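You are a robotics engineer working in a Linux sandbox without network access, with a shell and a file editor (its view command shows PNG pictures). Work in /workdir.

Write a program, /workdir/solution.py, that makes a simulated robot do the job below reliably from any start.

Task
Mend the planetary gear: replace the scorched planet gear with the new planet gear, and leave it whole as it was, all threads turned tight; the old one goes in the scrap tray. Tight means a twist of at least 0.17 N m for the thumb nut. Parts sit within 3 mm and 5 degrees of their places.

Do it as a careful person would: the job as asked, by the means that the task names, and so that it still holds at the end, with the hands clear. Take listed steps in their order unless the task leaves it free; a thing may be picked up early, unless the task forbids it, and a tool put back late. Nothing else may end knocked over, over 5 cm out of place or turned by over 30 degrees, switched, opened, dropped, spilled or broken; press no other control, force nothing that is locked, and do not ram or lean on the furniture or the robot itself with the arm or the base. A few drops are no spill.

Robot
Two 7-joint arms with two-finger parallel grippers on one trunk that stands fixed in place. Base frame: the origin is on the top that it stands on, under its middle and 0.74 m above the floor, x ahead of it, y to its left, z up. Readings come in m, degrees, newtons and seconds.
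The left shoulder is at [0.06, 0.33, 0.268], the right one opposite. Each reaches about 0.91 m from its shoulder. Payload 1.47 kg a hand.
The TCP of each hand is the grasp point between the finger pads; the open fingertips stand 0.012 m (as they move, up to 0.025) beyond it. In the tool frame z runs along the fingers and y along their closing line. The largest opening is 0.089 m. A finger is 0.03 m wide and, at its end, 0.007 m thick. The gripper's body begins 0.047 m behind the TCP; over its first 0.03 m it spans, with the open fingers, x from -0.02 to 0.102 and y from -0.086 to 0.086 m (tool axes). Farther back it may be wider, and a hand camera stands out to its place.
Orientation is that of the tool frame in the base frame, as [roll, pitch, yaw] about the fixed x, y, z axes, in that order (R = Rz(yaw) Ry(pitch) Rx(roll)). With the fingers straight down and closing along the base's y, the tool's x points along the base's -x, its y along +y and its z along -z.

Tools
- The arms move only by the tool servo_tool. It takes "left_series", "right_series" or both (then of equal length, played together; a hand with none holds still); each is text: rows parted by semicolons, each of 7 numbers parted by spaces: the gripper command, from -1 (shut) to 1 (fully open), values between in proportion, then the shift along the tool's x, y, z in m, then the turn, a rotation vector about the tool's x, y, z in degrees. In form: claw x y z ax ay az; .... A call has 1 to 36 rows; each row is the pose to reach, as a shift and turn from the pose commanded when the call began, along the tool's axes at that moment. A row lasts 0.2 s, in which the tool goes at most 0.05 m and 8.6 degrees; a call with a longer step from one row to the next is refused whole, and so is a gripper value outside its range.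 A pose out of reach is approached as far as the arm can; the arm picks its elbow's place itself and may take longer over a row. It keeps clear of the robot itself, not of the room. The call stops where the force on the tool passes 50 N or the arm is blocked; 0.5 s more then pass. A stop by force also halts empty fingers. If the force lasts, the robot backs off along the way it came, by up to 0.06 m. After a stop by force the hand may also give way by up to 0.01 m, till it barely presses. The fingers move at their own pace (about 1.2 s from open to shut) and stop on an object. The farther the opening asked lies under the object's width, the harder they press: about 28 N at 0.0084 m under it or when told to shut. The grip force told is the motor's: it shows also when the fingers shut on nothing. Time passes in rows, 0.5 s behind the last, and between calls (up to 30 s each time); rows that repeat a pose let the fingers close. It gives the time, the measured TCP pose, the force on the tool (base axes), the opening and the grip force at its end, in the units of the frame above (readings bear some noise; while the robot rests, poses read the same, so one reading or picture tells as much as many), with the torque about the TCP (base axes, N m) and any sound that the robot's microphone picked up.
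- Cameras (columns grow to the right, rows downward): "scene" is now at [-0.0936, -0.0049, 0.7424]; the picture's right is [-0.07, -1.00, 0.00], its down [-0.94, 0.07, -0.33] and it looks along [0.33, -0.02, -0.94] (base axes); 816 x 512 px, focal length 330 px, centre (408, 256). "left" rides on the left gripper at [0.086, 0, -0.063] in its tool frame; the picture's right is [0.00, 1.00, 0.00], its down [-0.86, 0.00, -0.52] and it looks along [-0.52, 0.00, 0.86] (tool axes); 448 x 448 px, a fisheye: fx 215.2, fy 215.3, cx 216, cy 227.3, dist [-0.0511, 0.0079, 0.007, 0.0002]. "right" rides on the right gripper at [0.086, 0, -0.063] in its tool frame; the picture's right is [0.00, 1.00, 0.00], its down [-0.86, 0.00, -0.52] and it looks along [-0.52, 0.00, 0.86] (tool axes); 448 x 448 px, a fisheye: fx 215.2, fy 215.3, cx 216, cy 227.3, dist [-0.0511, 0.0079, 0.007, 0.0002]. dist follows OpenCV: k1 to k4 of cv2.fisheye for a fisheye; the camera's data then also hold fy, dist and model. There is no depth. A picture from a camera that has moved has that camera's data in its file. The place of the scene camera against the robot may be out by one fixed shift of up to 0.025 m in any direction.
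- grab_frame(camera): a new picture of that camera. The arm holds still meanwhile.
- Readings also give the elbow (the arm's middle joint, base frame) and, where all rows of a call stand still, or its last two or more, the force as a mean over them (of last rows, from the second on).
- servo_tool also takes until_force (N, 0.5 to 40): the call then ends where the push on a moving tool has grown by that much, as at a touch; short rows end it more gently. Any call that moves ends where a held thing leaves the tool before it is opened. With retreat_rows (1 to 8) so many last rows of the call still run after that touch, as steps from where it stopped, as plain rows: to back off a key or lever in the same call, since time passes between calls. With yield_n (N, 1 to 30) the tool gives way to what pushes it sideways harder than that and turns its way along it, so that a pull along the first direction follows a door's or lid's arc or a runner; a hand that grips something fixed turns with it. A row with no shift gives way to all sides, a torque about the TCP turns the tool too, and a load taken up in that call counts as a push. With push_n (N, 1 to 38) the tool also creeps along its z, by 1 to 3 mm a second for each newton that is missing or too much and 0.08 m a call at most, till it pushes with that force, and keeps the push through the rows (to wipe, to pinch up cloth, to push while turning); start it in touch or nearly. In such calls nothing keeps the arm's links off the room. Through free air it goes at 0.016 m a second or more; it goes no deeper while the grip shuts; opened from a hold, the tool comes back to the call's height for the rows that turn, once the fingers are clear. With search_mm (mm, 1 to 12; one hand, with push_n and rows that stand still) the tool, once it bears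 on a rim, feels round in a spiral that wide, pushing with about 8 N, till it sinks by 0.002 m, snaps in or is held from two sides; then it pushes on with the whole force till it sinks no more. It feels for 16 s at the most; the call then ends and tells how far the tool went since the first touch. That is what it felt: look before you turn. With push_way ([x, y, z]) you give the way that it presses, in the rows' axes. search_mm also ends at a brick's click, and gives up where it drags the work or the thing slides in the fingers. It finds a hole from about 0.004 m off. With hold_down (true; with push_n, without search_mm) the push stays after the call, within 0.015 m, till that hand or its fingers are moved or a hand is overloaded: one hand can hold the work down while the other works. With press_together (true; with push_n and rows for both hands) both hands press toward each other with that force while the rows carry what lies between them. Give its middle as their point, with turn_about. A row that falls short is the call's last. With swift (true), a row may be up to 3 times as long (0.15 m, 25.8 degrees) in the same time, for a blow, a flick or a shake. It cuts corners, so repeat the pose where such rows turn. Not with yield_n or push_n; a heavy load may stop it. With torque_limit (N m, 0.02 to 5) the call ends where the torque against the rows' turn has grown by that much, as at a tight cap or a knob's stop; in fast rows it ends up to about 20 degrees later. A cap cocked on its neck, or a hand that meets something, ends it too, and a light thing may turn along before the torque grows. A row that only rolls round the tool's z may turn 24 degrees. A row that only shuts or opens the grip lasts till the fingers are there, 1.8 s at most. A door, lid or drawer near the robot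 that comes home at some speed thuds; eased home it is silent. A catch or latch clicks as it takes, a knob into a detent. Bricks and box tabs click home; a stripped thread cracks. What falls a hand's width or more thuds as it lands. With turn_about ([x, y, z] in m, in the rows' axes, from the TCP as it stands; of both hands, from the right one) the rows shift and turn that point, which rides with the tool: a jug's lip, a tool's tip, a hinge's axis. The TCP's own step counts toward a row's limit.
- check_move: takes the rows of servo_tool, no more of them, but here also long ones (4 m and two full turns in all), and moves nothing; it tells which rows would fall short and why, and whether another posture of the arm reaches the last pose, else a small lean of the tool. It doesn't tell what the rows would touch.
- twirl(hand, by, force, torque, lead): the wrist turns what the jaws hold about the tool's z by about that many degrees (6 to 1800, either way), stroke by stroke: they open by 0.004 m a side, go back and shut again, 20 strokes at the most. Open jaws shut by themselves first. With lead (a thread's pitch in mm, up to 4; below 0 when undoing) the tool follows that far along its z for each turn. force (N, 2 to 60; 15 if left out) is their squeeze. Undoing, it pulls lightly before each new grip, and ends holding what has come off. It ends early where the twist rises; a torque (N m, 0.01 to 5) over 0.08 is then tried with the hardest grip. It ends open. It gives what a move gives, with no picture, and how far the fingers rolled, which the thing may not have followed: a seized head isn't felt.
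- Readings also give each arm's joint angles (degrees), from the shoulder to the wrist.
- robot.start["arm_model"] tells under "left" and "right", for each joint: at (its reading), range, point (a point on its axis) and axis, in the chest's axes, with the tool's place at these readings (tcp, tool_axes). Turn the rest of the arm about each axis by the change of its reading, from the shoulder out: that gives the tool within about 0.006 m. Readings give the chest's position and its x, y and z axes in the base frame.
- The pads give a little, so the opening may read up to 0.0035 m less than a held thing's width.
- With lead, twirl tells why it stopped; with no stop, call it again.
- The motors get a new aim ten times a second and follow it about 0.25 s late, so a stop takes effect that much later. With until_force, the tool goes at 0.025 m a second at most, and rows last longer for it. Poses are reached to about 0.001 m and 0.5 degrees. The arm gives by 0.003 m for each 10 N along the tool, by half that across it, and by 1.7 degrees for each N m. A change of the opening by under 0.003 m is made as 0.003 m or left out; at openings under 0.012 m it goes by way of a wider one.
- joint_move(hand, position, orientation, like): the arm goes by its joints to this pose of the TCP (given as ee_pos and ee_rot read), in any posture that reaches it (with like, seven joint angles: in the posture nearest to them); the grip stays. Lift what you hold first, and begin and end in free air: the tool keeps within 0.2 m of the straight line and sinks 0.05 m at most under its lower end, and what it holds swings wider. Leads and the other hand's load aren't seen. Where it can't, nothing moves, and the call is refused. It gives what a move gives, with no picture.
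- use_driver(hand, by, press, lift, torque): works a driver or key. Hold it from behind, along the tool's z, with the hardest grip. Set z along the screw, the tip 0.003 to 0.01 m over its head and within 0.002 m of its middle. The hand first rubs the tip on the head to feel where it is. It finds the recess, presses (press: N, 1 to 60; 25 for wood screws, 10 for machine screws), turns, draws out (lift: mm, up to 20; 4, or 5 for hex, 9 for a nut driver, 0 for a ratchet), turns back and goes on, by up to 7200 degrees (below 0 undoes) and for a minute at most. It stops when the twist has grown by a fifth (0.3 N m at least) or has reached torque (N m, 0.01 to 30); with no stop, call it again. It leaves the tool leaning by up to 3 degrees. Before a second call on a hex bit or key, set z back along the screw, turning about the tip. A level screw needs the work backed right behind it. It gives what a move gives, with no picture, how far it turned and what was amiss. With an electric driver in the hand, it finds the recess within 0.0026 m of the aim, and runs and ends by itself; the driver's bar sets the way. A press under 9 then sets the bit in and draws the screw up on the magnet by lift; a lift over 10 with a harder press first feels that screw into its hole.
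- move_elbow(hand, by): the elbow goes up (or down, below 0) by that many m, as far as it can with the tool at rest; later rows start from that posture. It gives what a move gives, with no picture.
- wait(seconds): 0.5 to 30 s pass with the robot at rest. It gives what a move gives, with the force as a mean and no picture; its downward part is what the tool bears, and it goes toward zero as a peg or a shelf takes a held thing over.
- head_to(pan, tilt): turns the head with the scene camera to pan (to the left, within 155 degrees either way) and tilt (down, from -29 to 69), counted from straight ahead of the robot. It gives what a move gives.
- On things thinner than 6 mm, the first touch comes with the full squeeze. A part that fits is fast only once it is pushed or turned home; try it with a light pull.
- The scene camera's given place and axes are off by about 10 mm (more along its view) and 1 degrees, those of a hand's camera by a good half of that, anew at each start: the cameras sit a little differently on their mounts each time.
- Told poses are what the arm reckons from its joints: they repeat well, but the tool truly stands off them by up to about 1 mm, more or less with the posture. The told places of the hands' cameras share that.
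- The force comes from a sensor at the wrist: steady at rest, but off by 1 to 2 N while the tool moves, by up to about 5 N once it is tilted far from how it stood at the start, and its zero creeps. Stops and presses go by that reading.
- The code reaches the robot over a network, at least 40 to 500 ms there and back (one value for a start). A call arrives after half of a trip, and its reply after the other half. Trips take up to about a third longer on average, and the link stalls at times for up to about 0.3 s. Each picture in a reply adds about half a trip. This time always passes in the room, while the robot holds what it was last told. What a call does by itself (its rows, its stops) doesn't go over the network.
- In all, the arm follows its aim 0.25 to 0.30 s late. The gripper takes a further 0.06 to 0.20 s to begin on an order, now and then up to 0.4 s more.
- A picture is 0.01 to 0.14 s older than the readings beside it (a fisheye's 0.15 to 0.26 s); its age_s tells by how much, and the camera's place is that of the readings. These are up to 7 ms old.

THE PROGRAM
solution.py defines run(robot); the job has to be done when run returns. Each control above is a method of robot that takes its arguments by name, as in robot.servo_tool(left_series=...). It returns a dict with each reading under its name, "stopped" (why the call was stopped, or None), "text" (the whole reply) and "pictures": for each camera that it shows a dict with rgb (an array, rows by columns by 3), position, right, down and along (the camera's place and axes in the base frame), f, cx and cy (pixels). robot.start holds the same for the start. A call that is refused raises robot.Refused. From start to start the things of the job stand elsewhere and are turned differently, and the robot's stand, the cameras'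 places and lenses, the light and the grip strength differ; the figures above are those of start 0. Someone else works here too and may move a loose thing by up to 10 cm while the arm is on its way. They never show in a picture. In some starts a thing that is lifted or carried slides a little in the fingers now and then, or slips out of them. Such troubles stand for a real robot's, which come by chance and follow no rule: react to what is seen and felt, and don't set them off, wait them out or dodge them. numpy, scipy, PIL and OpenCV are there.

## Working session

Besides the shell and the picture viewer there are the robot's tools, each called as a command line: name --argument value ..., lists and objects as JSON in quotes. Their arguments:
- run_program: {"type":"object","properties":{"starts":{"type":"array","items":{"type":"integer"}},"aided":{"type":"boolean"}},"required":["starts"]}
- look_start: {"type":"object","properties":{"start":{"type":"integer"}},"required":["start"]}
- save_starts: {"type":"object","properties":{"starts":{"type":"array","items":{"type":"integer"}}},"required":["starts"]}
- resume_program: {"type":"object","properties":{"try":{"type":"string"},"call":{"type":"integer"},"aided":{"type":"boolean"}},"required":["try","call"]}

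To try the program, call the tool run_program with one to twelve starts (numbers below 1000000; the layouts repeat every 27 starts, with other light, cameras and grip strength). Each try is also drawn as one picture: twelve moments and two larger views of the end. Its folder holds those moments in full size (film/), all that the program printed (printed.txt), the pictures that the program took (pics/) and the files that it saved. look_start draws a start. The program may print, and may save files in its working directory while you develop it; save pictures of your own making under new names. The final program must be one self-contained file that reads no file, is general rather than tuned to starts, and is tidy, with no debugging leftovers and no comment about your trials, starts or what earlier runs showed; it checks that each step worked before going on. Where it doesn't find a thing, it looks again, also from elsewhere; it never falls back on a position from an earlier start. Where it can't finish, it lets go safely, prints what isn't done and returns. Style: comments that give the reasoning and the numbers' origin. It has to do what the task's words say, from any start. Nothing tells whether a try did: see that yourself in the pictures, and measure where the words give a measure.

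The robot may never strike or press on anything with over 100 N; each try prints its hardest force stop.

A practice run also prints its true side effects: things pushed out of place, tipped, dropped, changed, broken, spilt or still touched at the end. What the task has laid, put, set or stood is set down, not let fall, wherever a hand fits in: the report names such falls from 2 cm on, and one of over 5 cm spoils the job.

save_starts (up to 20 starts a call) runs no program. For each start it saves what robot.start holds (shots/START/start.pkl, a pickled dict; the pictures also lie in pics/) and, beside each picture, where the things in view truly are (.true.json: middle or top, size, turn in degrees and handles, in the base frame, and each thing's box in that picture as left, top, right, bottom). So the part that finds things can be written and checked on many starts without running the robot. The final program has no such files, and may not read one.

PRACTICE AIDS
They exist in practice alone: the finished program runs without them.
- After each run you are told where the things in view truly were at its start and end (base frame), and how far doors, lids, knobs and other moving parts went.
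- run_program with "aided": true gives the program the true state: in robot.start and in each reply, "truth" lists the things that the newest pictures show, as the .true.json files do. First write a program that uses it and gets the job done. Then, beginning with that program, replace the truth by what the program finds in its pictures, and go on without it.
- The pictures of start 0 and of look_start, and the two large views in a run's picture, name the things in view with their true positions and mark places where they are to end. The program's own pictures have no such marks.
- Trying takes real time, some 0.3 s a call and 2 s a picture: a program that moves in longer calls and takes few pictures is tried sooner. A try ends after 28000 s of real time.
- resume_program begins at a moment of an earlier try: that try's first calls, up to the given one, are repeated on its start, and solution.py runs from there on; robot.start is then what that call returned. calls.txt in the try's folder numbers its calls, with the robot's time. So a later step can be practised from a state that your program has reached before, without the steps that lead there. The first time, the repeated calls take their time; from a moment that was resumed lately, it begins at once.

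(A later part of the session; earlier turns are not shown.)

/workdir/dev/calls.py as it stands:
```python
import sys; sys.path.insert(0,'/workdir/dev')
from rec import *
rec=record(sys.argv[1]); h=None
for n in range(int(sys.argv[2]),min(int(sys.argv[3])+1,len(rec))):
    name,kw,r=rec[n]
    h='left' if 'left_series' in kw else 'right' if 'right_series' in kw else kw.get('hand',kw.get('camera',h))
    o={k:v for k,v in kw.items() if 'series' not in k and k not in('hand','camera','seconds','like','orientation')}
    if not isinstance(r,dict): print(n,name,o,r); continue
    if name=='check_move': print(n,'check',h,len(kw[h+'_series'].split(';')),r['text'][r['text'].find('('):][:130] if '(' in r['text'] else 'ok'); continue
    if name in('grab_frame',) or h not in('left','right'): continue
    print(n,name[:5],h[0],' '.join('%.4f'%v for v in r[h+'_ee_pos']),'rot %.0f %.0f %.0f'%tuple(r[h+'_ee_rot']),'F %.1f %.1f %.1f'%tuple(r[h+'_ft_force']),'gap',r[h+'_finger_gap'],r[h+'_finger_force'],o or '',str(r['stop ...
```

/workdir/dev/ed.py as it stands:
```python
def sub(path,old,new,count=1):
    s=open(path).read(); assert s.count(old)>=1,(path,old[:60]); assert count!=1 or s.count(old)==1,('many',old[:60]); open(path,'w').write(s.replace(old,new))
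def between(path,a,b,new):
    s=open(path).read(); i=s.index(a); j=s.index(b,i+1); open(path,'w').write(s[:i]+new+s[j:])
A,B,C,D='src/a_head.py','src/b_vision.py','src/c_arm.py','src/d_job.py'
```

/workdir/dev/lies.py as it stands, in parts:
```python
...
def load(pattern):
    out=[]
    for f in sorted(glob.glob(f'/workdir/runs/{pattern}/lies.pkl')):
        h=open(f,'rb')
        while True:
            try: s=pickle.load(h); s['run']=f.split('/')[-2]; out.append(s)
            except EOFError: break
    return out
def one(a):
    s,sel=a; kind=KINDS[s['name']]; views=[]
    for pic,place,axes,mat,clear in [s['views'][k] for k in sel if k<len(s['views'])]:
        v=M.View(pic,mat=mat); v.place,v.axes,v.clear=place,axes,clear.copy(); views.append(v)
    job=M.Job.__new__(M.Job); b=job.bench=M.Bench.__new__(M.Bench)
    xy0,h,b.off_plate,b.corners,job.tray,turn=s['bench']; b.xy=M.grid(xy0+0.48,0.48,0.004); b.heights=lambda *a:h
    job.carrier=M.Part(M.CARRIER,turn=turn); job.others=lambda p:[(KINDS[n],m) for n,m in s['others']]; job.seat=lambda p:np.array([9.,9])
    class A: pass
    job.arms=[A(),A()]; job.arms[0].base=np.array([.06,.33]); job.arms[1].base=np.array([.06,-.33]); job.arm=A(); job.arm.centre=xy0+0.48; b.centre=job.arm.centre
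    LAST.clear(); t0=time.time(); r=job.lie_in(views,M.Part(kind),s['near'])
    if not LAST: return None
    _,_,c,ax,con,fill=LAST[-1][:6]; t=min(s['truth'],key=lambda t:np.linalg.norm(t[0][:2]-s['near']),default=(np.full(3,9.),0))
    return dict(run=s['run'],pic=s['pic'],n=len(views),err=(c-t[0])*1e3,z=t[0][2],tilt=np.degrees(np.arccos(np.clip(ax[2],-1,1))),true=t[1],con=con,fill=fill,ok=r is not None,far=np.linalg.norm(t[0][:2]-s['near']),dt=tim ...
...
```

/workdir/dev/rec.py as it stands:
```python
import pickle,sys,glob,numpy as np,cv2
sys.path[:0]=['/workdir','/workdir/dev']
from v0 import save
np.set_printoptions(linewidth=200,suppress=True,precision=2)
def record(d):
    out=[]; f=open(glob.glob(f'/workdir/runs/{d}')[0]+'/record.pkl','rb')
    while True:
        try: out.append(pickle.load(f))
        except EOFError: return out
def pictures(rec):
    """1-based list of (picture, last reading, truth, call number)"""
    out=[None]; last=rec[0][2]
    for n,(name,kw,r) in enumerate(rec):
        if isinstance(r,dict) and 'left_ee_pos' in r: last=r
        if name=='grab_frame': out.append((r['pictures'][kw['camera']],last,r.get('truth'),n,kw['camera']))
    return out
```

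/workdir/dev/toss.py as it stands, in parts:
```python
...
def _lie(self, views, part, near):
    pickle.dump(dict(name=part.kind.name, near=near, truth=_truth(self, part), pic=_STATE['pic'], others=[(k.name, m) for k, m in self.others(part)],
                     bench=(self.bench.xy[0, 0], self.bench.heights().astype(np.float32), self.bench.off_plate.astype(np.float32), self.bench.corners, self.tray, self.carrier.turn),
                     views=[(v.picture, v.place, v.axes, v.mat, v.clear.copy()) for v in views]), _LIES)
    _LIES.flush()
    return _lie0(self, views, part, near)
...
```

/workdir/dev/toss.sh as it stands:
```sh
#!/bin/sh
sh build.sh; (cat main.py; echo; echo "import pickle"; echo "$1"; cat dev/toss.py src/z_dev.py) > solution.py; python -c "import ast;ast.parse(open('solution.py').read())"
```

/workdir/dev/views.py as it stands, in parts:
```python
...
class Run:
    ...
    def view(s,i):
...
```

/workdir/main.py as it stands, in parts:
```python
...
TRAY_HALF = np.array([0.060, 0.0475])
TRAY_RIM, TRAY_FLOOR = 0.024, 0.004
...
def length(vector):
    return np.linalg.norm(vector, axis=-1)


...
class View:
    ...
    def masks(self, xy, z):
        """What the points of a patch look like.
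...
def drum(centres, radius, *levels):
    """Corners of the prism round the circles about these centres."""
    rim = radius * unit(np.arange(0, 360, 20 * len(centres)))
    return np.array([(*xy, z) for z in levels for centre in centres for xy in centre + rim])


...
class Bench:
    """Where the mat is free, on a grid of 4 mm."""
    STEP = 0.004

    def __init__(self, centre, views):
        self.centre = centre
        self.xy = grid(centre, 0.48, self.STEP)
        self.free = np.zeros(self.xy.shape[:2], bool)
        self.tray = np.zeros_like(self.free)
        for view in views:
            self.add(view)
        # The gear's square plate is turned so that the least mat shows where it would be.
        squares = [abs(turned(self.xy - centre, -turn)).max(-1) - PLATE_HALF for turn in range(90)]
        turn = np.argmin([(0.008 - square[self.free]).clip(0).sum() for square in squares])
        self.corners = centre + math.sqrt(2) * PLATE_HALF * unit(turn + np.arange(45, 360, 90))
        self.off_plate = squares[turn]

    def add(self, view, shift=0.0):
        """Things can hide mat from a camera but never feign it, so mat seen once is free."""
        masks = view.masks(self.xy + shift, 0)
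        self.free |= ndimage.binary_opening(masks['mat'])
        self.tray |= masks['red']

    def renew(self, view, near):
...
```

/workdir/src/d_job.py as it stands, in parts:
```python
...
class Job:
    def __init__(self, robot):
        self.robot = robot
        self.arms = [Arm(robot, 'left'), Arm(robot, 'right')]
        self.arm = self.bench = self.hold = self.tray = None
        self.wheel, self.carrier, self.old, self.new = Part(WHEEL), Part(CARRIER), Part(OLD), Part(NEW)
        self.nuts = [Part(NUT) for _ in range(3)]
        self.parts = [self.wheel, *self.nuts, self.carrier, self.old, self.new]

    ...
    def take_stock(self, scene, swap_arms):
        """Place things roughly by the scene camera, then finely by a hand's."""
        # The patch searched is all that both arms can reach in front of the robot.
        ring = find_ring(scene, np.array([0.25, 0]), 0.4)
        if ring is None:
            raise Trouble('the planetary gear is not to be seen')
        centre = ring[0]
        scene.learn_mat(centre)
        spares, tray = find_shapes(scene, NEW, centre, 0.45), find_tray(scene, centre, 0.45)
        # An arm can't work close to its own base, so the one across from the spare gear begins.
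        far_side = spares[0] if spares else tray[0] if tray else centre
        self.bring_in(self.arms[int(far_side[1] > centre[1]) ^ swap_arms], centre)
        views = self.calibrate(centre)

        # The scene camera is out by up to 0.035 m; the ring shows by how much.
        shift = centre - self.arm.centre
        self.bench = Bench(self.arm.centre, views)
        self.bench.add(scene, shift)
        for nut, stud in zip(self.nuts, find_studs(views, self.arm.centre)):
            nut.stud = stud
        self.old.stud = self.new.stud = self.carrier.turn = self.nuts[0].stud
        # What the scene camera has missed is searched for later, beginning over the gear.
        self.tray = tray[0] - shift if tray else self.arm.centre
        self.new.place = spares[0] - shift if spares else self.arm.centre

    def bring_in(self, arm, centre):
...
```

```bash
cd /workdir && cat > /tmp/sb.py <<'EOF'
import sys,glob; sys.path.insert(0,'/workdir/dev')
from rec import *
import numpy as np
for d in sys.argv[1:]:
    rec=record(d)
    for n,(name,kw,r) in enumerate(rec):
        if name=='joint_move':
            if not isinstance(r,dict): print(d,n,'refused',r[:100]); continue
            h=kw['hand']; print(d,n,h,np.round(kw['position'],2),np.round(kw['like']),'->',r[h+'_joint angles'],r[h+'_elbow'])
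EOF
python /tmp/sb.py 032_start35 032_start62 030_start62; python dev/calls.py 032_start35 145 198 | cut -c1-200 | grep -v "^[0-9]* wait"
```

```text
032_start35 2 left [0.21 0.89 0.38] [ -75.  -25.    0.  115.    0.   80. -150.] -> [-79.9, 25.5, 7.5, 58.1, -3.1, 96.7, -148.2] [0.097, 0.4991, 0.5098]
032_start35 4 right [ 0.21 -0.89  0.38] [ -75.  -25.    0.  115.    0.   80. -150.] -> [-79.6, 25.1, 7.2, 58.6, -3.0, 96.3, -148.5] [0.0969, -0.4979, 0.5111]
032_start35 8 left [0.22 0.02 0.36] [ 62. -25.   0. 115.   0.  80.  62.] -> [59.8, -25.1, 2.0, 119.4, 0.9, 85.9, 61.3] [0.0199, 0.3951, 0.5559]
032_start35 71 left [0.21 0.89 0.38] [ -75.  -25.    0.  115.    0.   80. -150.] -> [-78.1, 25.4, 5.0, 58.0, -2.3, 96.7, -149.0] [0.0999, 0.4981, 0.5101]
032_start35 72 right [0.2  0.04 0.36] [ 68. -25.   0. 115.   0.  80.  68.] -> [75.1, -16.2, -5.7, 111.8, -1.5, 84.4, 69.8] [0.0569, -0.362, 0.5639]
032_start35 168 right [ 0.21 -0.89  0.38] [ -75.  -25.    0.  115.    0.   80. -150.] -> [-78.5, 25.6, 5.4, 57.7, -2.2, 96.9, -148.8] [0.099, -0.499, 0.5101]
032_start35 169 left [0.2  0.04 0.36] [ 64. -25.   0. 115.   0.  80.  64.] -> [60.6, -28.7, 2.2, 122.2, 1.3, 86.5, 62.4] [0.0121, 0.4121, 0.5499]
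032_start35 415 left [0.21 0.89 0.38] [ -75.  -25.    0.  115.    0.   80. -150.] -> [-78.6, 25.5, 5.5, 57.9, -2.2, 96.8, -148.7] [0.099, 0.4991, 0.5101]
032_start62 2 left [0.21 0.89 0.38] [ -75.  -25.    0.  115.    0.   80. -150.] -> [-79.9, 25.2, 7.6, 58.3, -3.3, 96.5, -148.2] [0.097, 0.4983, 0.5111]
032_start62 4 right [ 0.21 -0.89  0.38] [ -75.  -25.    0.  115.    0.   80. -150.] -> [-80.2, 25.5, 8.0, 57.8, -3.3, 96.9, -148.2] [0.097, -0.4991, 0.5098]
032_start62 8 left [0.2  0.03 0.36] [ 66. -25.   0. 115.   0.  80.  66.] -> [62.6, -28.1, 2.4, 121.8, 1.0, 86.3, 64.6] [0.016, 0.4111, 0.551]
032_start62 388 left [0.21 0.89 0.38] [ -75.  -25.    0.  115.    0.   80. -150.] -> [-77.3, 25.4, 3.8, 58.0, -1.5, 96.8, -148.9] [0.1011, 0.498, 0.5099]
030_start62 2 left [0.21 0.89 0.38] [ -75.  -25.    0.  115.    0.   80. -150.] -> [-79.9, 25.2, 7.6, 58.3, -3.3, 96.5, -148.2] [0.097, 0.4983, 0.5111]
030_start62 4 right [ 0.21 -0.89  0.38] [ -75.  -25.    0.  115.    0.   80. -150.] -> [-80.2, 25.5, 8.1, 58.0, -3.4, 96.7, -148.5] [0.097, -0.4991, 0.5098]
030_start62 8 left [0.2  0.03 0.36] [ 66. -25.   0. 115.   0.  80.  66.] -> [62.6, -28.2, 2.4, 121.8, 1.1, 86.4, 64.9] [0.016, 0.4109, 0.5511]
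030_start62 1193 left [0.21 0.89 0.38] [ -75.  -25.    0.  115.    0.   80. -150.] -> [-77.9, 25.1, 4.5, 58.5, -1.9, 96.3, -149.0] [0.1, 0.497, 0.5109]
030_start62 1194 right [0.21 0.04 0.36] [ 68. -25.   0. 115.   0.  80.  68.] -> [74.9, -16.1, -5.5, 111.8, -1.6, 84.2, 69.9] [0.057, -0.3611, 0.5639]
030_start62 2084 right [ 0.21 -0.89  0.38] [ -75.  -25.    0.  115.    0.   80. -150.] -> [-79.4, 25.8, 7.1, 57.4, -3.1, 97.2, -148.3] [0.0981, -0.5, 0.509]
145 check right 24 (row 23: joint 4, 7 at its end (1 is at the shoulder); short by 0.01 m and 0.0 degrees; another posture of the arm reaches the las
146 check right 15 (row 14: joint 2, 4 at its end (1 is at the shoulder); short by 0.005 m and 0.0 degrees; another posture of the arm reaches the la
147 check right 23 (row 22: joint 2, 4 at its end (1 is at the shoulder); short by 0.005 m and 0.0 degrees; another posture of the arm reaches the la
148 check right 23 (row 22: joint 2, 4 at its end (1 is at the shoulder); short by 0.005 m and 0.0 degrees; another posture of the arm reaches the la
149 check right 24 (row 23: joint 2, 4 at its end (1 is at the shoulder); short by 0.005 m and 0.0 degrees; another posture of the arm reaches the la
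150 check right 18 (row 16: the arm would meet the robot's body; short by 0.025 m and 0.0 degrees; no clear posture reaches the last pose from here; 
151 check right 18 (row 17: joint 2, 4 at its end (1 is at the shoulder); short by 0.005 m and 0.0 degrees; another posture of the arm reaches the la
152 check right 26 (row 25: joint 2, 4 at its end (1 is at the shoulder); short by 0.005 m and 0.0 degrees; another posture of the arm reaches the la
153 check right 26 (row 25: joint 2, 4 at its end (1 is at the shoulder); short by 0.005 m and 0.0 degrees; another posture of the arm reaches the la
154 check right 27 (row 26: joint 2, 4 at its end (1 is at the shoulder); short by 0.005 m and 0.0 degrees; another posture of the arm reaches the la
155 check right 20 (row 19: joint 2, 4 at its end (1 is at the shoulder); short by 0.005 m and 0.0 degrees; no clear posture reaches the last pose fr
156 check right 23 (row 22: joint 2, 4 at its end (1 is at the shoulder); short by 0.005 m and 0.0 degrees; another posture of the arm reaches the la
157 check right 31 (row 30: joint 2, 4 at its end (1 is at the shoulder); short by 0.005 m and 0.0 degrees; another posture of the arm reaches the la
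158 check right 31 (row 30: joint 2, 4 at its end (1 is at the shoulder); short by 0.005 m and 0.0 degrees; another posture of the arm reaches the la
159 check right 32 (row 31: joint 2, 4 at its end (1 is at the shoulder); short by 0.005 m and 0.0 degrees; another posture of the arm reaches the la
160 check right 26 (row 25: joint 2, 4 at its end (1 is at the shoulder); short by 0.005 m and 0.0 degrees; another posture of the arm reaches the la
161 check right 34 (row 33: joint 2, 4 at its end (1 is at the shoulder); short by 0.005 m and 0.0 degrees; another posture of the arm reaches the la
162 check right 34 (row 33: joint 2, 4 at its end (1 is at the shoulder); short by 0.005 m and 0.0 degrees; another posture of the arm reaches the la
163 check right 35 (row 34: joint 2, 4 at its end (1 is at the shoulder); short by 0.005 m and 0.0 degrees; another posture of the arm reaches the la
164 servo r 0.1515 0.0378 0.1252 rot -180 0 -0 F -0.1 0.0 -0.4 gap 0.0888 0.0  
165 servo r 0.1515 0.0378 0.1251 rot -180 0 -0 F -0.1 0.0 -0.4 gap 0.0888 0.1  
166 servo r 0.1515 0.0378 0.1252 rot -180 0 -0 F -0.1 0.0 -0.4 gap 0.0888 0.2  
167 servo r 0.1513 0.0374 0.3702 rot -180 -0 0 F -0.5 -0.1 -0.8 gap 0.0888 0.0  
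168 joint r 0.2099 -0.8904 0.3801 rot 180 -0 75 F 0.0 0.1 -0.2 gap 0.0888 0.0 {'position': [0.21011504615946203, -0.8902369792476597, 0.38]} 
169 joint l 0.2049 0.0352 0.3597 rot 180 0 -0 F -0.2 0.0 -0.1 gap 0.0888 0.0 {'position': [0.2047681886479737, 0.03532184202430036, 0.36]} 
170 servo l 0.1547 0.0358 0.2200 rot -180 0 -0 F -0.2 -0.2 0.1 gap 0.0888 0.0  
171 check left 11 (row 10: the arm would meet the other arm; short by 0.014 m and 4.0 degrees; no clear posture reaches the last pose from here; it 
172 check left 9 (row 8: the arm would meet the other arm; short by 0.019 m and 3.0 degrees; no clear posture reaches the last pose from here; it d
173 check left 11 ok
174 servo l 0.1871 -0.1660 0.1346 rot 180 0 -80 F -0.2 0.0 0.2 gap 0.0888 0.0  
177 check left 12 (row 10: the arm would meet the other arm; short by 0.006 m and 7.0 degrees; no clear posture reaches the last pose from here; it 
178 check left 12 (row 10: the arm would meet the other arm; short by 0.006 m and 7.0 degrees; no clear posture reaches the last pose from here; it 
179 check left 12 ok
180 servo l 0.1868 -0.1661 0.1353 rot 180 0 0 F 0.0 0.0 0.2 gap 0.0888 0.0  
183 check left 11 (row 7: the arm would meet the other arm; short by 0.003 m and 4.0 degrees; no clear posture reaches the last pose from here; it d
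184 check left 7 (row 5: the arm would meet the other arm; short by 0.006 m and 4.0 degrees; no clear posture reaches the last pose from here; it d
185 check left 11 ok
186 servo l 0.1871 -0.1658 0.1353 rot 180 0 80 F -0.2 -0.2 0.2 gap 0.0888 0.1  
189 check left 14 (row 12: the arm would meet the other arm; short by 0.03 m and 3.0 degrees; another posture of the arm reaches the last pose)
190 check left 17 (row 3: the arm would meet the other arm; short by 0.01 m and 0.0 degrees; another posture of the arm reaches the last pose)
191 check left 17 (row 14: the arm would meet the other arm; short by 0.004 m and 0.0 degrees; another posture of the arm reaches the last pose)
192 check left 27 (row 24: the arm would meet the other arm; short by 0.005 m and 0.0 degrees; another posture of the arm reaches the last pose)
193 check left 15 (row 12: the arm would meet the other arm; short by 0.005 m and 7.0 degrees; another posture of the arm reaches the last pose)
194 check left 18 (row 3: the arm would meet the other arm; short by 0.01 m and 0.0 degrees; another posture of the arm reaches the last pose)
195 check left 18 (row 15: the arm would meet the other arm; short by 0.007 m and 0.0 degrees; another posture of the arm reaches the last pose)
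196 check left 28 (row 25: the arm would meet the other arm; short by 0.008 m and 0.0 degrees; another posture of the arm reaches the last pose)
197 check left 12 ok
198 servo l 0.1805 -0.2216 0.1247 rot -180 -0 12 F -0.1 0.2 0.3 gap 0.0351 0.1  
```

```bash
cd /workdir && grep -n "grip \|MISHAP" runs/032_start13/log.txt | head; python dev/calls.py 032_start13 120 200 | cut -c1-200 | grep "until_force"; ls runs/032_start13/film | head -20
```

```text
6: 116s c87 p18 grip [0.2331 0.1613 0.0375 78.8 0.0000 0.0000] 0.0385 [0.0000 0.0000] 0.0000 0.0240
16: 195s c137 p26 grip [0.3341 -0.0017 0.0375 0.0000 0.0000 0.0000] 0.0385 [0.0000 0.0000] 0.0000 0.0240
17: 200s c138 p26 MISHAP new planet Trouble('the hand met something on its way down')
22: 228s c155 p29 grip [0.3341 -0.0017 0.0365 -22.5 0.0000 0.0000] 0.0385 [0.0000 0.0000] 0.0000 0.0240
23: 234s c157 p29 MISHAP new planet Trouble('the hand met something on its way down')
28: 261s c174 p32 grip [0.3341 -0.0017 0.0375 22.5 0.0000 0.0000] 0.0385 [0.0000 0.0000] 0.0000 0.0240
38: 342s c226 p40 grip [0.2951 -0.0127 0.0365 0.0000 0.0000 0.0000] 0.0385 [0.0000 0.0000] 0.0000 0.0240
48: 420s c276 p48 grip [0.3031 0.1373 0.0375 0.0000 0.0000 0.0000] 0.0385 [0.0000 0.0000] 0.0000 0.0240
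138 servo r 0.3332 -0.0013 0.0484 rot 180 -0 0 F 0.0 -0.1 0.0 gap 0.0357 0.1 {'until_force': 5} in row 16 (right hand): the force on the tool changed by as mu
156 servo r 0.3336 -0.0020 0.0442 rot 180 0 -23 F 0.1 0.3 0.0 gap 0.0347 0.1 {'until_force': 5} 
157 servo r 0.3337 -0.0018 0.0428 rot 180 -0 -23 F -0.3 -0.3 0.1 gap 0.0347 0.1 {'until_force': 3} in row 3 (right hand): the force on the tool changed by as muc
175 servo r 0.3341 -0.0019 0.0454 rot -180 0 22 F -0.2 0.3 0.2 gap 0.0353 0.1 {'until_force': 5} 
176 servo r 0.3340 -0.0014 0.0424 rot -180 -0 22 F -0.7 -0.2 0.3 gap 0.0353 0.0 {'until_force': 3} in row 4 (right hand): the force on the tool changed by as muc
179 servo r 0.3342 -0.0019 0.0675 rot 180 0 22 F -0.3 0.3 -0.4 gap 0.0239 27.8 {'until_force': 10} 
184 servo r 0.2310 -0.1048 0.0542 rot 180 0 -0 F -0.2 0.1 -0.2 gap 0.0239 28.1 {'until_force': 5} 
185 servo r 0.2312 -0.1048 0.0449 rot 180 0 -0 F -0.3 0.2 0.5 gap 0.0239 27.8 {'until_force': 2} in row 7 (right hand): the force on the tool changed by as muc
195 servo r 0.2314 -0.1042 0.0823 rot 180 0 0 F 0.0 0.2 0.3 gap 0.0539 0.0 {'until_force': 5} 
199 servo r 0.2309 -0.1049 0.0418 rot 180 0 0 F -0.1 0.1 0.0 gap 0.0341 0.0 {'until_force': 5} 
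00_0s.png
01_22s.png
02_44s.png
03_66s.png
04_88s.png
05_115s.png
06_155s.png
07_200s.png
08_251s.png
09_313s.png
10_387s.png
11_454s.png
```

View /workdir/runs/032_start13/film/07_200s.png

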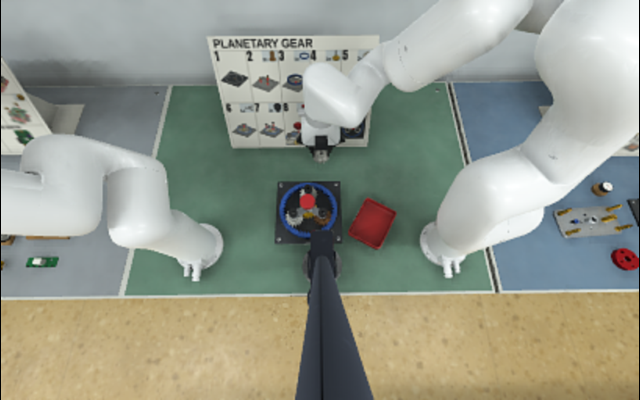

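```bash
cd /workdir && python - <<'EOF'
import json,glob
for f in sorted(glob.glob('shots/13/**/*.true.json',recursive=True))[:1]:
    for t in json.load(open(f)) if isinstance(json.load(open(f)),list) else json.load(open(f)).get('things',[]):
        if 'leaf' in t['name']: print(t)
EOF
cat > /tmp/h.py <<'EOF'
import sys; sys.argv=['x','main']; sys.path[:0]=['/workdir/dev','/workdir']
import lies, numpy as np
S=[s for s in lies.load('032_start13')]
s=S[1]; xy0,h=s['bench'][:2]
for y in (-0.12,-0.08,-0.04,0,0.04,0.08,0.12):
    j=int(round((y-xy0[1])/0.004)); print(y,' '.join('%3d'%(h[int(round((x-xy0[0])/0.004)),j]*1e3) for x in np.arange(0.34,0.52,0.01)))
EOF
python /tmp/h.py
```

```text
{'name': 'leaflet', 'centre': [0.463, 0.063, 0.133], 'size': [0.42, 0.193, 0.265], 'yaw': -90.0, 'tilt': 0, 'foot_top_z': [0.0, 0.265], 'box': [-11, 149, 230, 349]}
-0.12   0   0   0  13  16  33  23  13  24  24  13  16  20  22  25  35  45  42
-0.08   0   0   0  13  16  33  44  40  35  25  22  20  16  20  28  39  42  35
-0.04   0   0   0  13  22  34  23  13  13  17  28  43  37  25  15  13  24  24
0  28  15  13  13  22  39  50  56  50  34  23  13  24  13  13  13  13  20
0.04   0   0   0  13  22  35  28  15  13  24  24  24  13  24  24  24  13  13
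0.08   0   0   0  13  16  24  24  13  13  13  13  24  24  24  24  24  24  24
0.12   0   0   0  13  17  31  25  13  13  24  24  13  13  13  24  24  24  24
```

```bash
cd /workdir && cat > /tmp/h.py <<'EOF'
import sys; pat=sys.argv[1:]; sys.argv=['x','main']; sys.path[:0]=['/workdir/dev','/workdir']
import lies, numpy as np, cv2
ims=[]
for p in pat:
    S=lies.load(p)
    for s in (S[0],S[-1]):
        xy0,h=s['bench'][:2]; im=cv2.applyColorMap((h/0.2*255).clip(0,255).astype(np.uint8),cv2.COLORMAP_JET); im[h==0]=(0,90,0); im[abs(h-0.024)<1e-6]=(255,0,255)
        ims.append(im[::-1,::-1][20:180])
rows=[np.hstack(ims[k:k+4]) for k in range(0,len(ims),4)]
cv2.imwrite('/tmp/h.png',cv2.resize(np.vstack(rows),None,fx=1.3,fy=1.3,interpolation=cv2.INTER_NEAREST))
EOF
python /tmp/h.py 032_start13 032_start5 032_start21 032_start35 032_start47 032_start62
```

```text
(no output)
```

View /tmp/h.png

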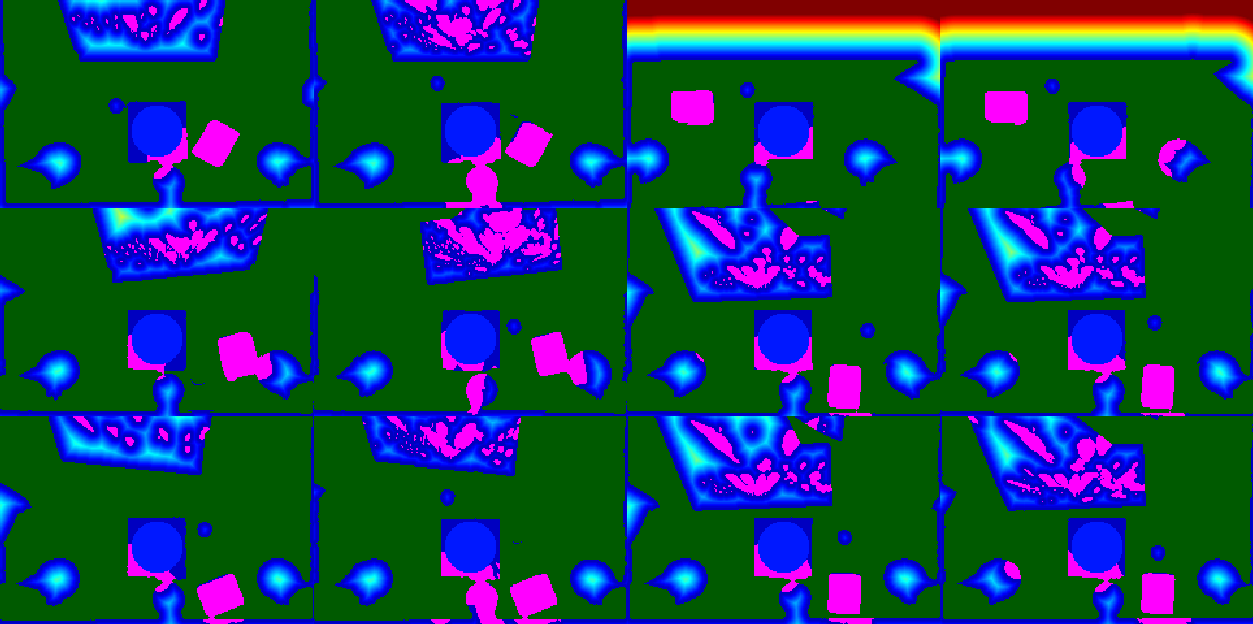

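```bash
cd /workdir && grep -n "\.tray" src/*.py
```

```text
src/c_arm.py:224:        self.tray = np.zeros_like(self.free)
src/c_arm.py:237:        self.tray |= masks['red']
src/c_arm.py:244:        self.tray[fresh] = masks['red'][fresh]
src/c_arm.py:258:        unknown = ~(self.free | self.tray | (self.off_plate < 0.015))
src/c_arm.py:260:        height[self.tray & ~self.free] = TRAY_RIM
src/d_job.py:91:        self.arm = self.bench = self.hold = self.tray = None
src/d_job.py:134:        self.tray = tray[0] - shift if tray else self.arm.centre
src/d_job.py:409:                  WHEEL: [[drum([self.tray], length(TRAY_HALF), 0, TRAY_RIM)]]}.get(kind, [])
src/d_job.py:558:        tray = find_tray(view, self.tray, 0.13)
src/d_job.py:577:        tray, at = (self.tray, 0), None
src/d_job.py:580:                at = self.approach(self.tray_poses(*tray))
src/d_job.py:583:            found = find_tray(view, self.tray, 0.13)
src/d_job.py:588:                found = self.search(lambda view: find_tray(view, self.tray, 0.4))
src/d_job.py:594:            tray, self.tray, at = found, found[0], None
```

```bash
cd /workdir && cat > /tmp/e6.py <<'EOF'
import sys; sys.path.insert(0,'dev')
from ed import *
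sub(C,'''    """Where the mat is free, on a grid of 4 mm."""''','''    """Where the mat is free, on a grid of 4 mm, and where the gear and the tray stand."""''')
sub(C,'''    def __init__(self, centre, views):
        self.centre = centre
''','''    def __init__(self, centre, tray, views):
        self.centre, self.tray = centre, tray
''')
sub(C,'''        self.tray = np.zeros_like(self.free)
''','')
sub(C,'''        masks = view.masks(self.xy + shift, 0)
        self.free |= ndimage.binary_opening(masks['mat'])
        self.tray |= masks['red']
''','''        self.free |= ndimage.binary_opening(view.masks(self.xy + shift, 0)['mat'])
''')
sub(C,'''        self.tray[fresh] = masks['red'][fresh]
''','')
sub(C,'''        unknown = ~(self.free | self.tray | (self.off_plate < 0.015))
''','''        by_tray = (length(self.xy - self.tray) < length(TRAY_HALF) + 0.015) & (self.off_plate > 0)
        unknown = ~(self.free | by_tray | (self.off_plate < 0.015))
''')
sub(C,'''        height[self.tray & ~self.free] = TRAY_RIM''','''        height[by_tray & ~self.free] = TRAY_RIM''')
sub(D,'''self.arm = self.bench = self.hold = self.tray = None''','''self.arm = self.bench = self.hold = None''')
sub(D,'''        shift = centre - self.arm.centre
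        self.bench = Bench(self.arm.centre, views)
''','''        shift = centre - self.arm.centre
        # What that camera has missed is searched for later, beginning over the gear.
        self.new.place = spares[0] - shift if spares else self.arm.centre
        self.bench = Bench(self.arm.centre, tray[0] - shift if tray else self.arm.centre, views)
''')
sub(D,'''        # What the scene camera has missed is searched for later, beginning over the gear.
        self.tray = tray[0] - shift if tray else self.arm.centre
        self.new.place = spares[0] - shift if spares else self.arm.centre
''','')
sub(D,'''[[drum([self.tray],''','''[[drum([bench.tray],''')
sub(D,'self.tray, 0.13','self.bench.tray, 0.13',2)
sub(D,'(self.tray, 0), None','(self.bench.tray, 0), None')
sub(D,'self.tray, 0.4','self.bench.tray, 0.4')
sub(D,'tray, self.tray, at =','tray, self.bench.tray, at =')
sub('dev/toss.py','self.bench.corners, self.tray,','self.bench.corners, self.bench.tray,')
sub('dev/lies.py','b.corners,job.tray,turn','b.corners,b.tray,turn')
EOF
python /tmp/e6.py && sh build.sh && grep -n "\.tray" src/*.py dev/inj*.py; cat dev/inj.sh; cat dev/inject.py; cat dev/rsum.sh
```

```text
src/c_arm.py:221:        self.centre, self.tray = centre, tray
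src/c_arm.py:254:        by_tray = (length(self.xy - self.tray) < length(TRAY_HALF) + 0.015) & (self.off_plate > 0)
src/d_job.py:408:                  WHEEL: [[drum([bench.tray], length(TRAY_HALF), 0, TRAY_RIM)]]}.get(kind, [])
src/d_job.py:557:        tray = find_tray(view, self.bench.tray, 0.13)
src/d_job.py:576:        tray, at = (self.bench.tray, 0), None
src/d_job.py:579:                at = self.approach(self.tray_poses(*tray))
src/d_job.py:582:            found = find_tray(view, self.bench.tray, 0.13)
src/d_job.py:587:                found = self.search(lambda view: find_tray(view, self.bench.tray, 0.4))
src/d_job.py:593:            tray, self.bench.tray, at = found, found[0], None
#!/bin/sh
# usage: inj.sh 'SEED=..; CHANCE=..; DROPS={..}; SKIP=(..)'
sh build.sh; (cat main.py; echo; echo "$1"; cat dev/inject.py src/z_dev.py) > solution.py; python -c "import ast;ast.parse(open('solution.py').read())"


# dev only: let go of the load in mid-carry, to practise getting it back
_follow, _init = Arm.follow, Job.__init__
_J = {}
def _new_init(self, robot):
    _init(self, robot)
    _J.update(job=self, rng=np.random.default_rng(SEED + int(abs(robot.start['pictures']['scene']['position'][0]) * 1e7) % 100000), count={})
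def _new_follow(self, path, opening=None):
    job, rng = _J['job'], _J['rng']
    if job.hold is not None and len(path) > 6 and length(path[-1][:2] - path[0][:2]) > 0.03:
        name = job.hold.part.kind.name
        if _J['count'].get(name, 0) < DROPS.get(name, 0) and rng.random() < CHANCE:
            _J['count'][name] = _J['count'].get(name, 0) + 1
            k = int(rng.integers(1, len(path) - 2))
            first = max(k - 8, 0)
            _follow(self, path[:first], opening)
            wide = float(self.read('finger_gap')) + 0.008
            note('INJECT', name, k, len(path), path[k])
            self.play([(SHUT, at) for at in path[first:k]] + [(wide, at) for at in path[k:k + 3]] + [(wide, path[k + 2])])
            self.fingers(SHUT)
            return _follow(self, path[k + 2:], opening)
    return _follow(self, path, opening)
Arm.follow, Job.__init__ = _new_follow, _new_init
_retrieve_note = Job.locate
def _locate(self, part):
    names = {WHEEL: 'hand wheel', NUT: 'thumb nut', CARRIER: 'planet carrier', OLD: 'scorched planet gear', NEW: 'planet gear'}
    try:
        return _retrieve_note(self, part)
    finally:
        others = [m for k, m in self.others(part) if k is part.kind]
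        note('TRUE', [(np.array(t['centre']), t['tilt']) for t in self.arm.reply.get('truth', []) if t['name'] == names[part.kind]
                      and all(length(np.array(t['centre']) - o) > 0.006 for o in others)])
Job.locate = _locate
_fit = Job.fit
def _short_fit(self, part):
    if part.kind.name not in SKIP:
        _fit(self, part)
Job.fit = _short_fit
#!/bin/sh
for d in runs/$1; do echo "== $d"; grep -E "INJECT|MISHAP|CRASH|REFUSED|STOPPED|moved|FALLEN|TRUE|grip \[|thud$2" $d/log.txt | grep -v -E "torque (against|grew)" | sed -E 's/0\.([0-9]{3})[0-9]/.\1/g' | cut -c1-150 | head -${3:-60}; done
```

```bash
cd /workdir && grep -H "MISHAP\|moved\|left the tool" runs/027_*/log.txt runs/029_*/log.txt runs/030_*/log.txt | grep -v "030_start62" | sed 's#runs/##; s#/log.txt:##' | cut -c1-150; ls runs | sed 's/_.*//' | sort | uniq -c | tr '\n' ' '
```

```text
027_start28 491s c321 p31 MISHAP new planet OutOfReach('the arm does not get there')
027_start28 587s c405 p48 MISHAP carrier Trouble('the hand met something on its way down')
027_start28 608s c430 p50 MISHAP carrier Trouble('the hand met something on its way down')
027_start28 643s c460 p53 MISHAP carrier Trouble('the hand met something on its way down')
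027_start28 882s c611 p72 MISHAP thumb nut Trouble('the thumb nut has slid in the fingers')
027_start33 495s c247 p33 moved new planet [0.1233 0.0984] [0.1099 0.1920]
027_start34 546s c275 p37 MISHAP carrier Astray('the fingers are empty')
027_start36 758s c382 p49 MISHAP thumb nut Trouble('the thumb nut has slid in the fingers')
027_start38 544s c272 p37 moved carrier [0.3227 0.2111] [0.3200 0.2756]
027_start38 564s c288 p40 STOPPED servo_tool stopped in row 5 (left hand): the held thing left the tool; the commanded pose is now the measured one
027_start38 564s c288 p40 MISHAP carrier Astray('the fingers are empty')
027_start38 631s c334 p48 STOPPED servo_tool stopped in row 5 (left hand): the held thing left the tool; the commanded pose is now the measured one
027_start38 631s c334 p48 MISHAP carrier Astray('the fingers are empty')
027_start381026s c544 p72 MISHAP thumb nut Trouble('the thumb nut has slid in the fingers')
027_start39 579s c279 p38 STOPPED servo_tool stopped in row 9 (right hand): the held thing left the tool; the commanded pose is now the measured one
027_start39 579s c279 p38 MISHAP carrier Astray('the fingers are empty')
027_start45 572s c255 p34 STOPPED servo_tool stopped in row 1 (right hand): the held thing left the tool; the commanded pose is now the measured one
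027_start45 572s c255 p34 MISHAP new planet Astray('the fingers are empty')
027_start46 567s c281 p38 STOPPED servo_tool stopped in row 5 (left hand): the held thing left the tool; the commanded pose is now the measured one
027_start46 567s c281 p38 MISHAP carrier Astray('the fingers are empty')
029_start30 554s c243 p33 moved new planet [0.0511 0.1221] [0.1182 0.1746]
029_start321247s c523 p59 MISHAP hand wheel OutOfReach('the arm does not get there')
029_start35 413s c193 p23 MISHAP thumb nut OutOfReach('the arm fell short of its aim')
029_start35 548s c450 p43 MISHAP new planet OutOfReach('the arm does not get there')
029_start35 571s c504 p43 MISHAP new planet OutOfReach('the arm does not get there')
029_start37  11s c7 p1 REFUSED joint_move it found no way there; nothing moved
029_start37 511s c249 p33 MISHAP new planet Astray('the fingers are empty')
029_start37 597s c311 p45 MISHAP new planet Trouble('the new planet has slid in the fingers')
029_start41 512s c285 p35 MISHAP new planet Trouble('the new planet has slid in the fingers')
030_start35 418s c192 p23 MISHAP thumb nut OutOfReach('the arm fell short of its aim')
030_start35 553s c435 p43 MISHAP new planet OutOfReach('the arm does not get there')
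030_start35 576s c456 p43 MISHAP new planet OutOfReach('the arm does not get there')
030_start59 496s c261 p35 MISHAP new planet Trouble('the new planet has slid in the fingers')
030_start59 872s c474 p61 MISHAP thumb nut Trouble('the thumb nut has slid in the fingers')
030_start86 446s c208 p26 MISHAP carrier Trouble('the hand met something on its way down')
030_start86 502s c249 p33 moved new planet [0.1853 0.0850] [0.0896 0.0867]
      1 003       1 004       1 005       1 006       1 007       1 008       1 009       1 010       3 011       4 012       2 013       1 014       4 015       4 016       1 017      12 018       8 019      10 020      12 021       6 022       4 023       4 024       4 025       4 026      12 027       4 028      12 029       6 030       6 031       6 032 
```

```bash
cd /workdir && sh dev/inj.sh "SEED=7; CHANCE=0.75; DROPS={'new planet':2,'carrier':2,'scorched planet':1}; SKIP=('thumb nut','hand wheel')"
```

```text
(no output)
```

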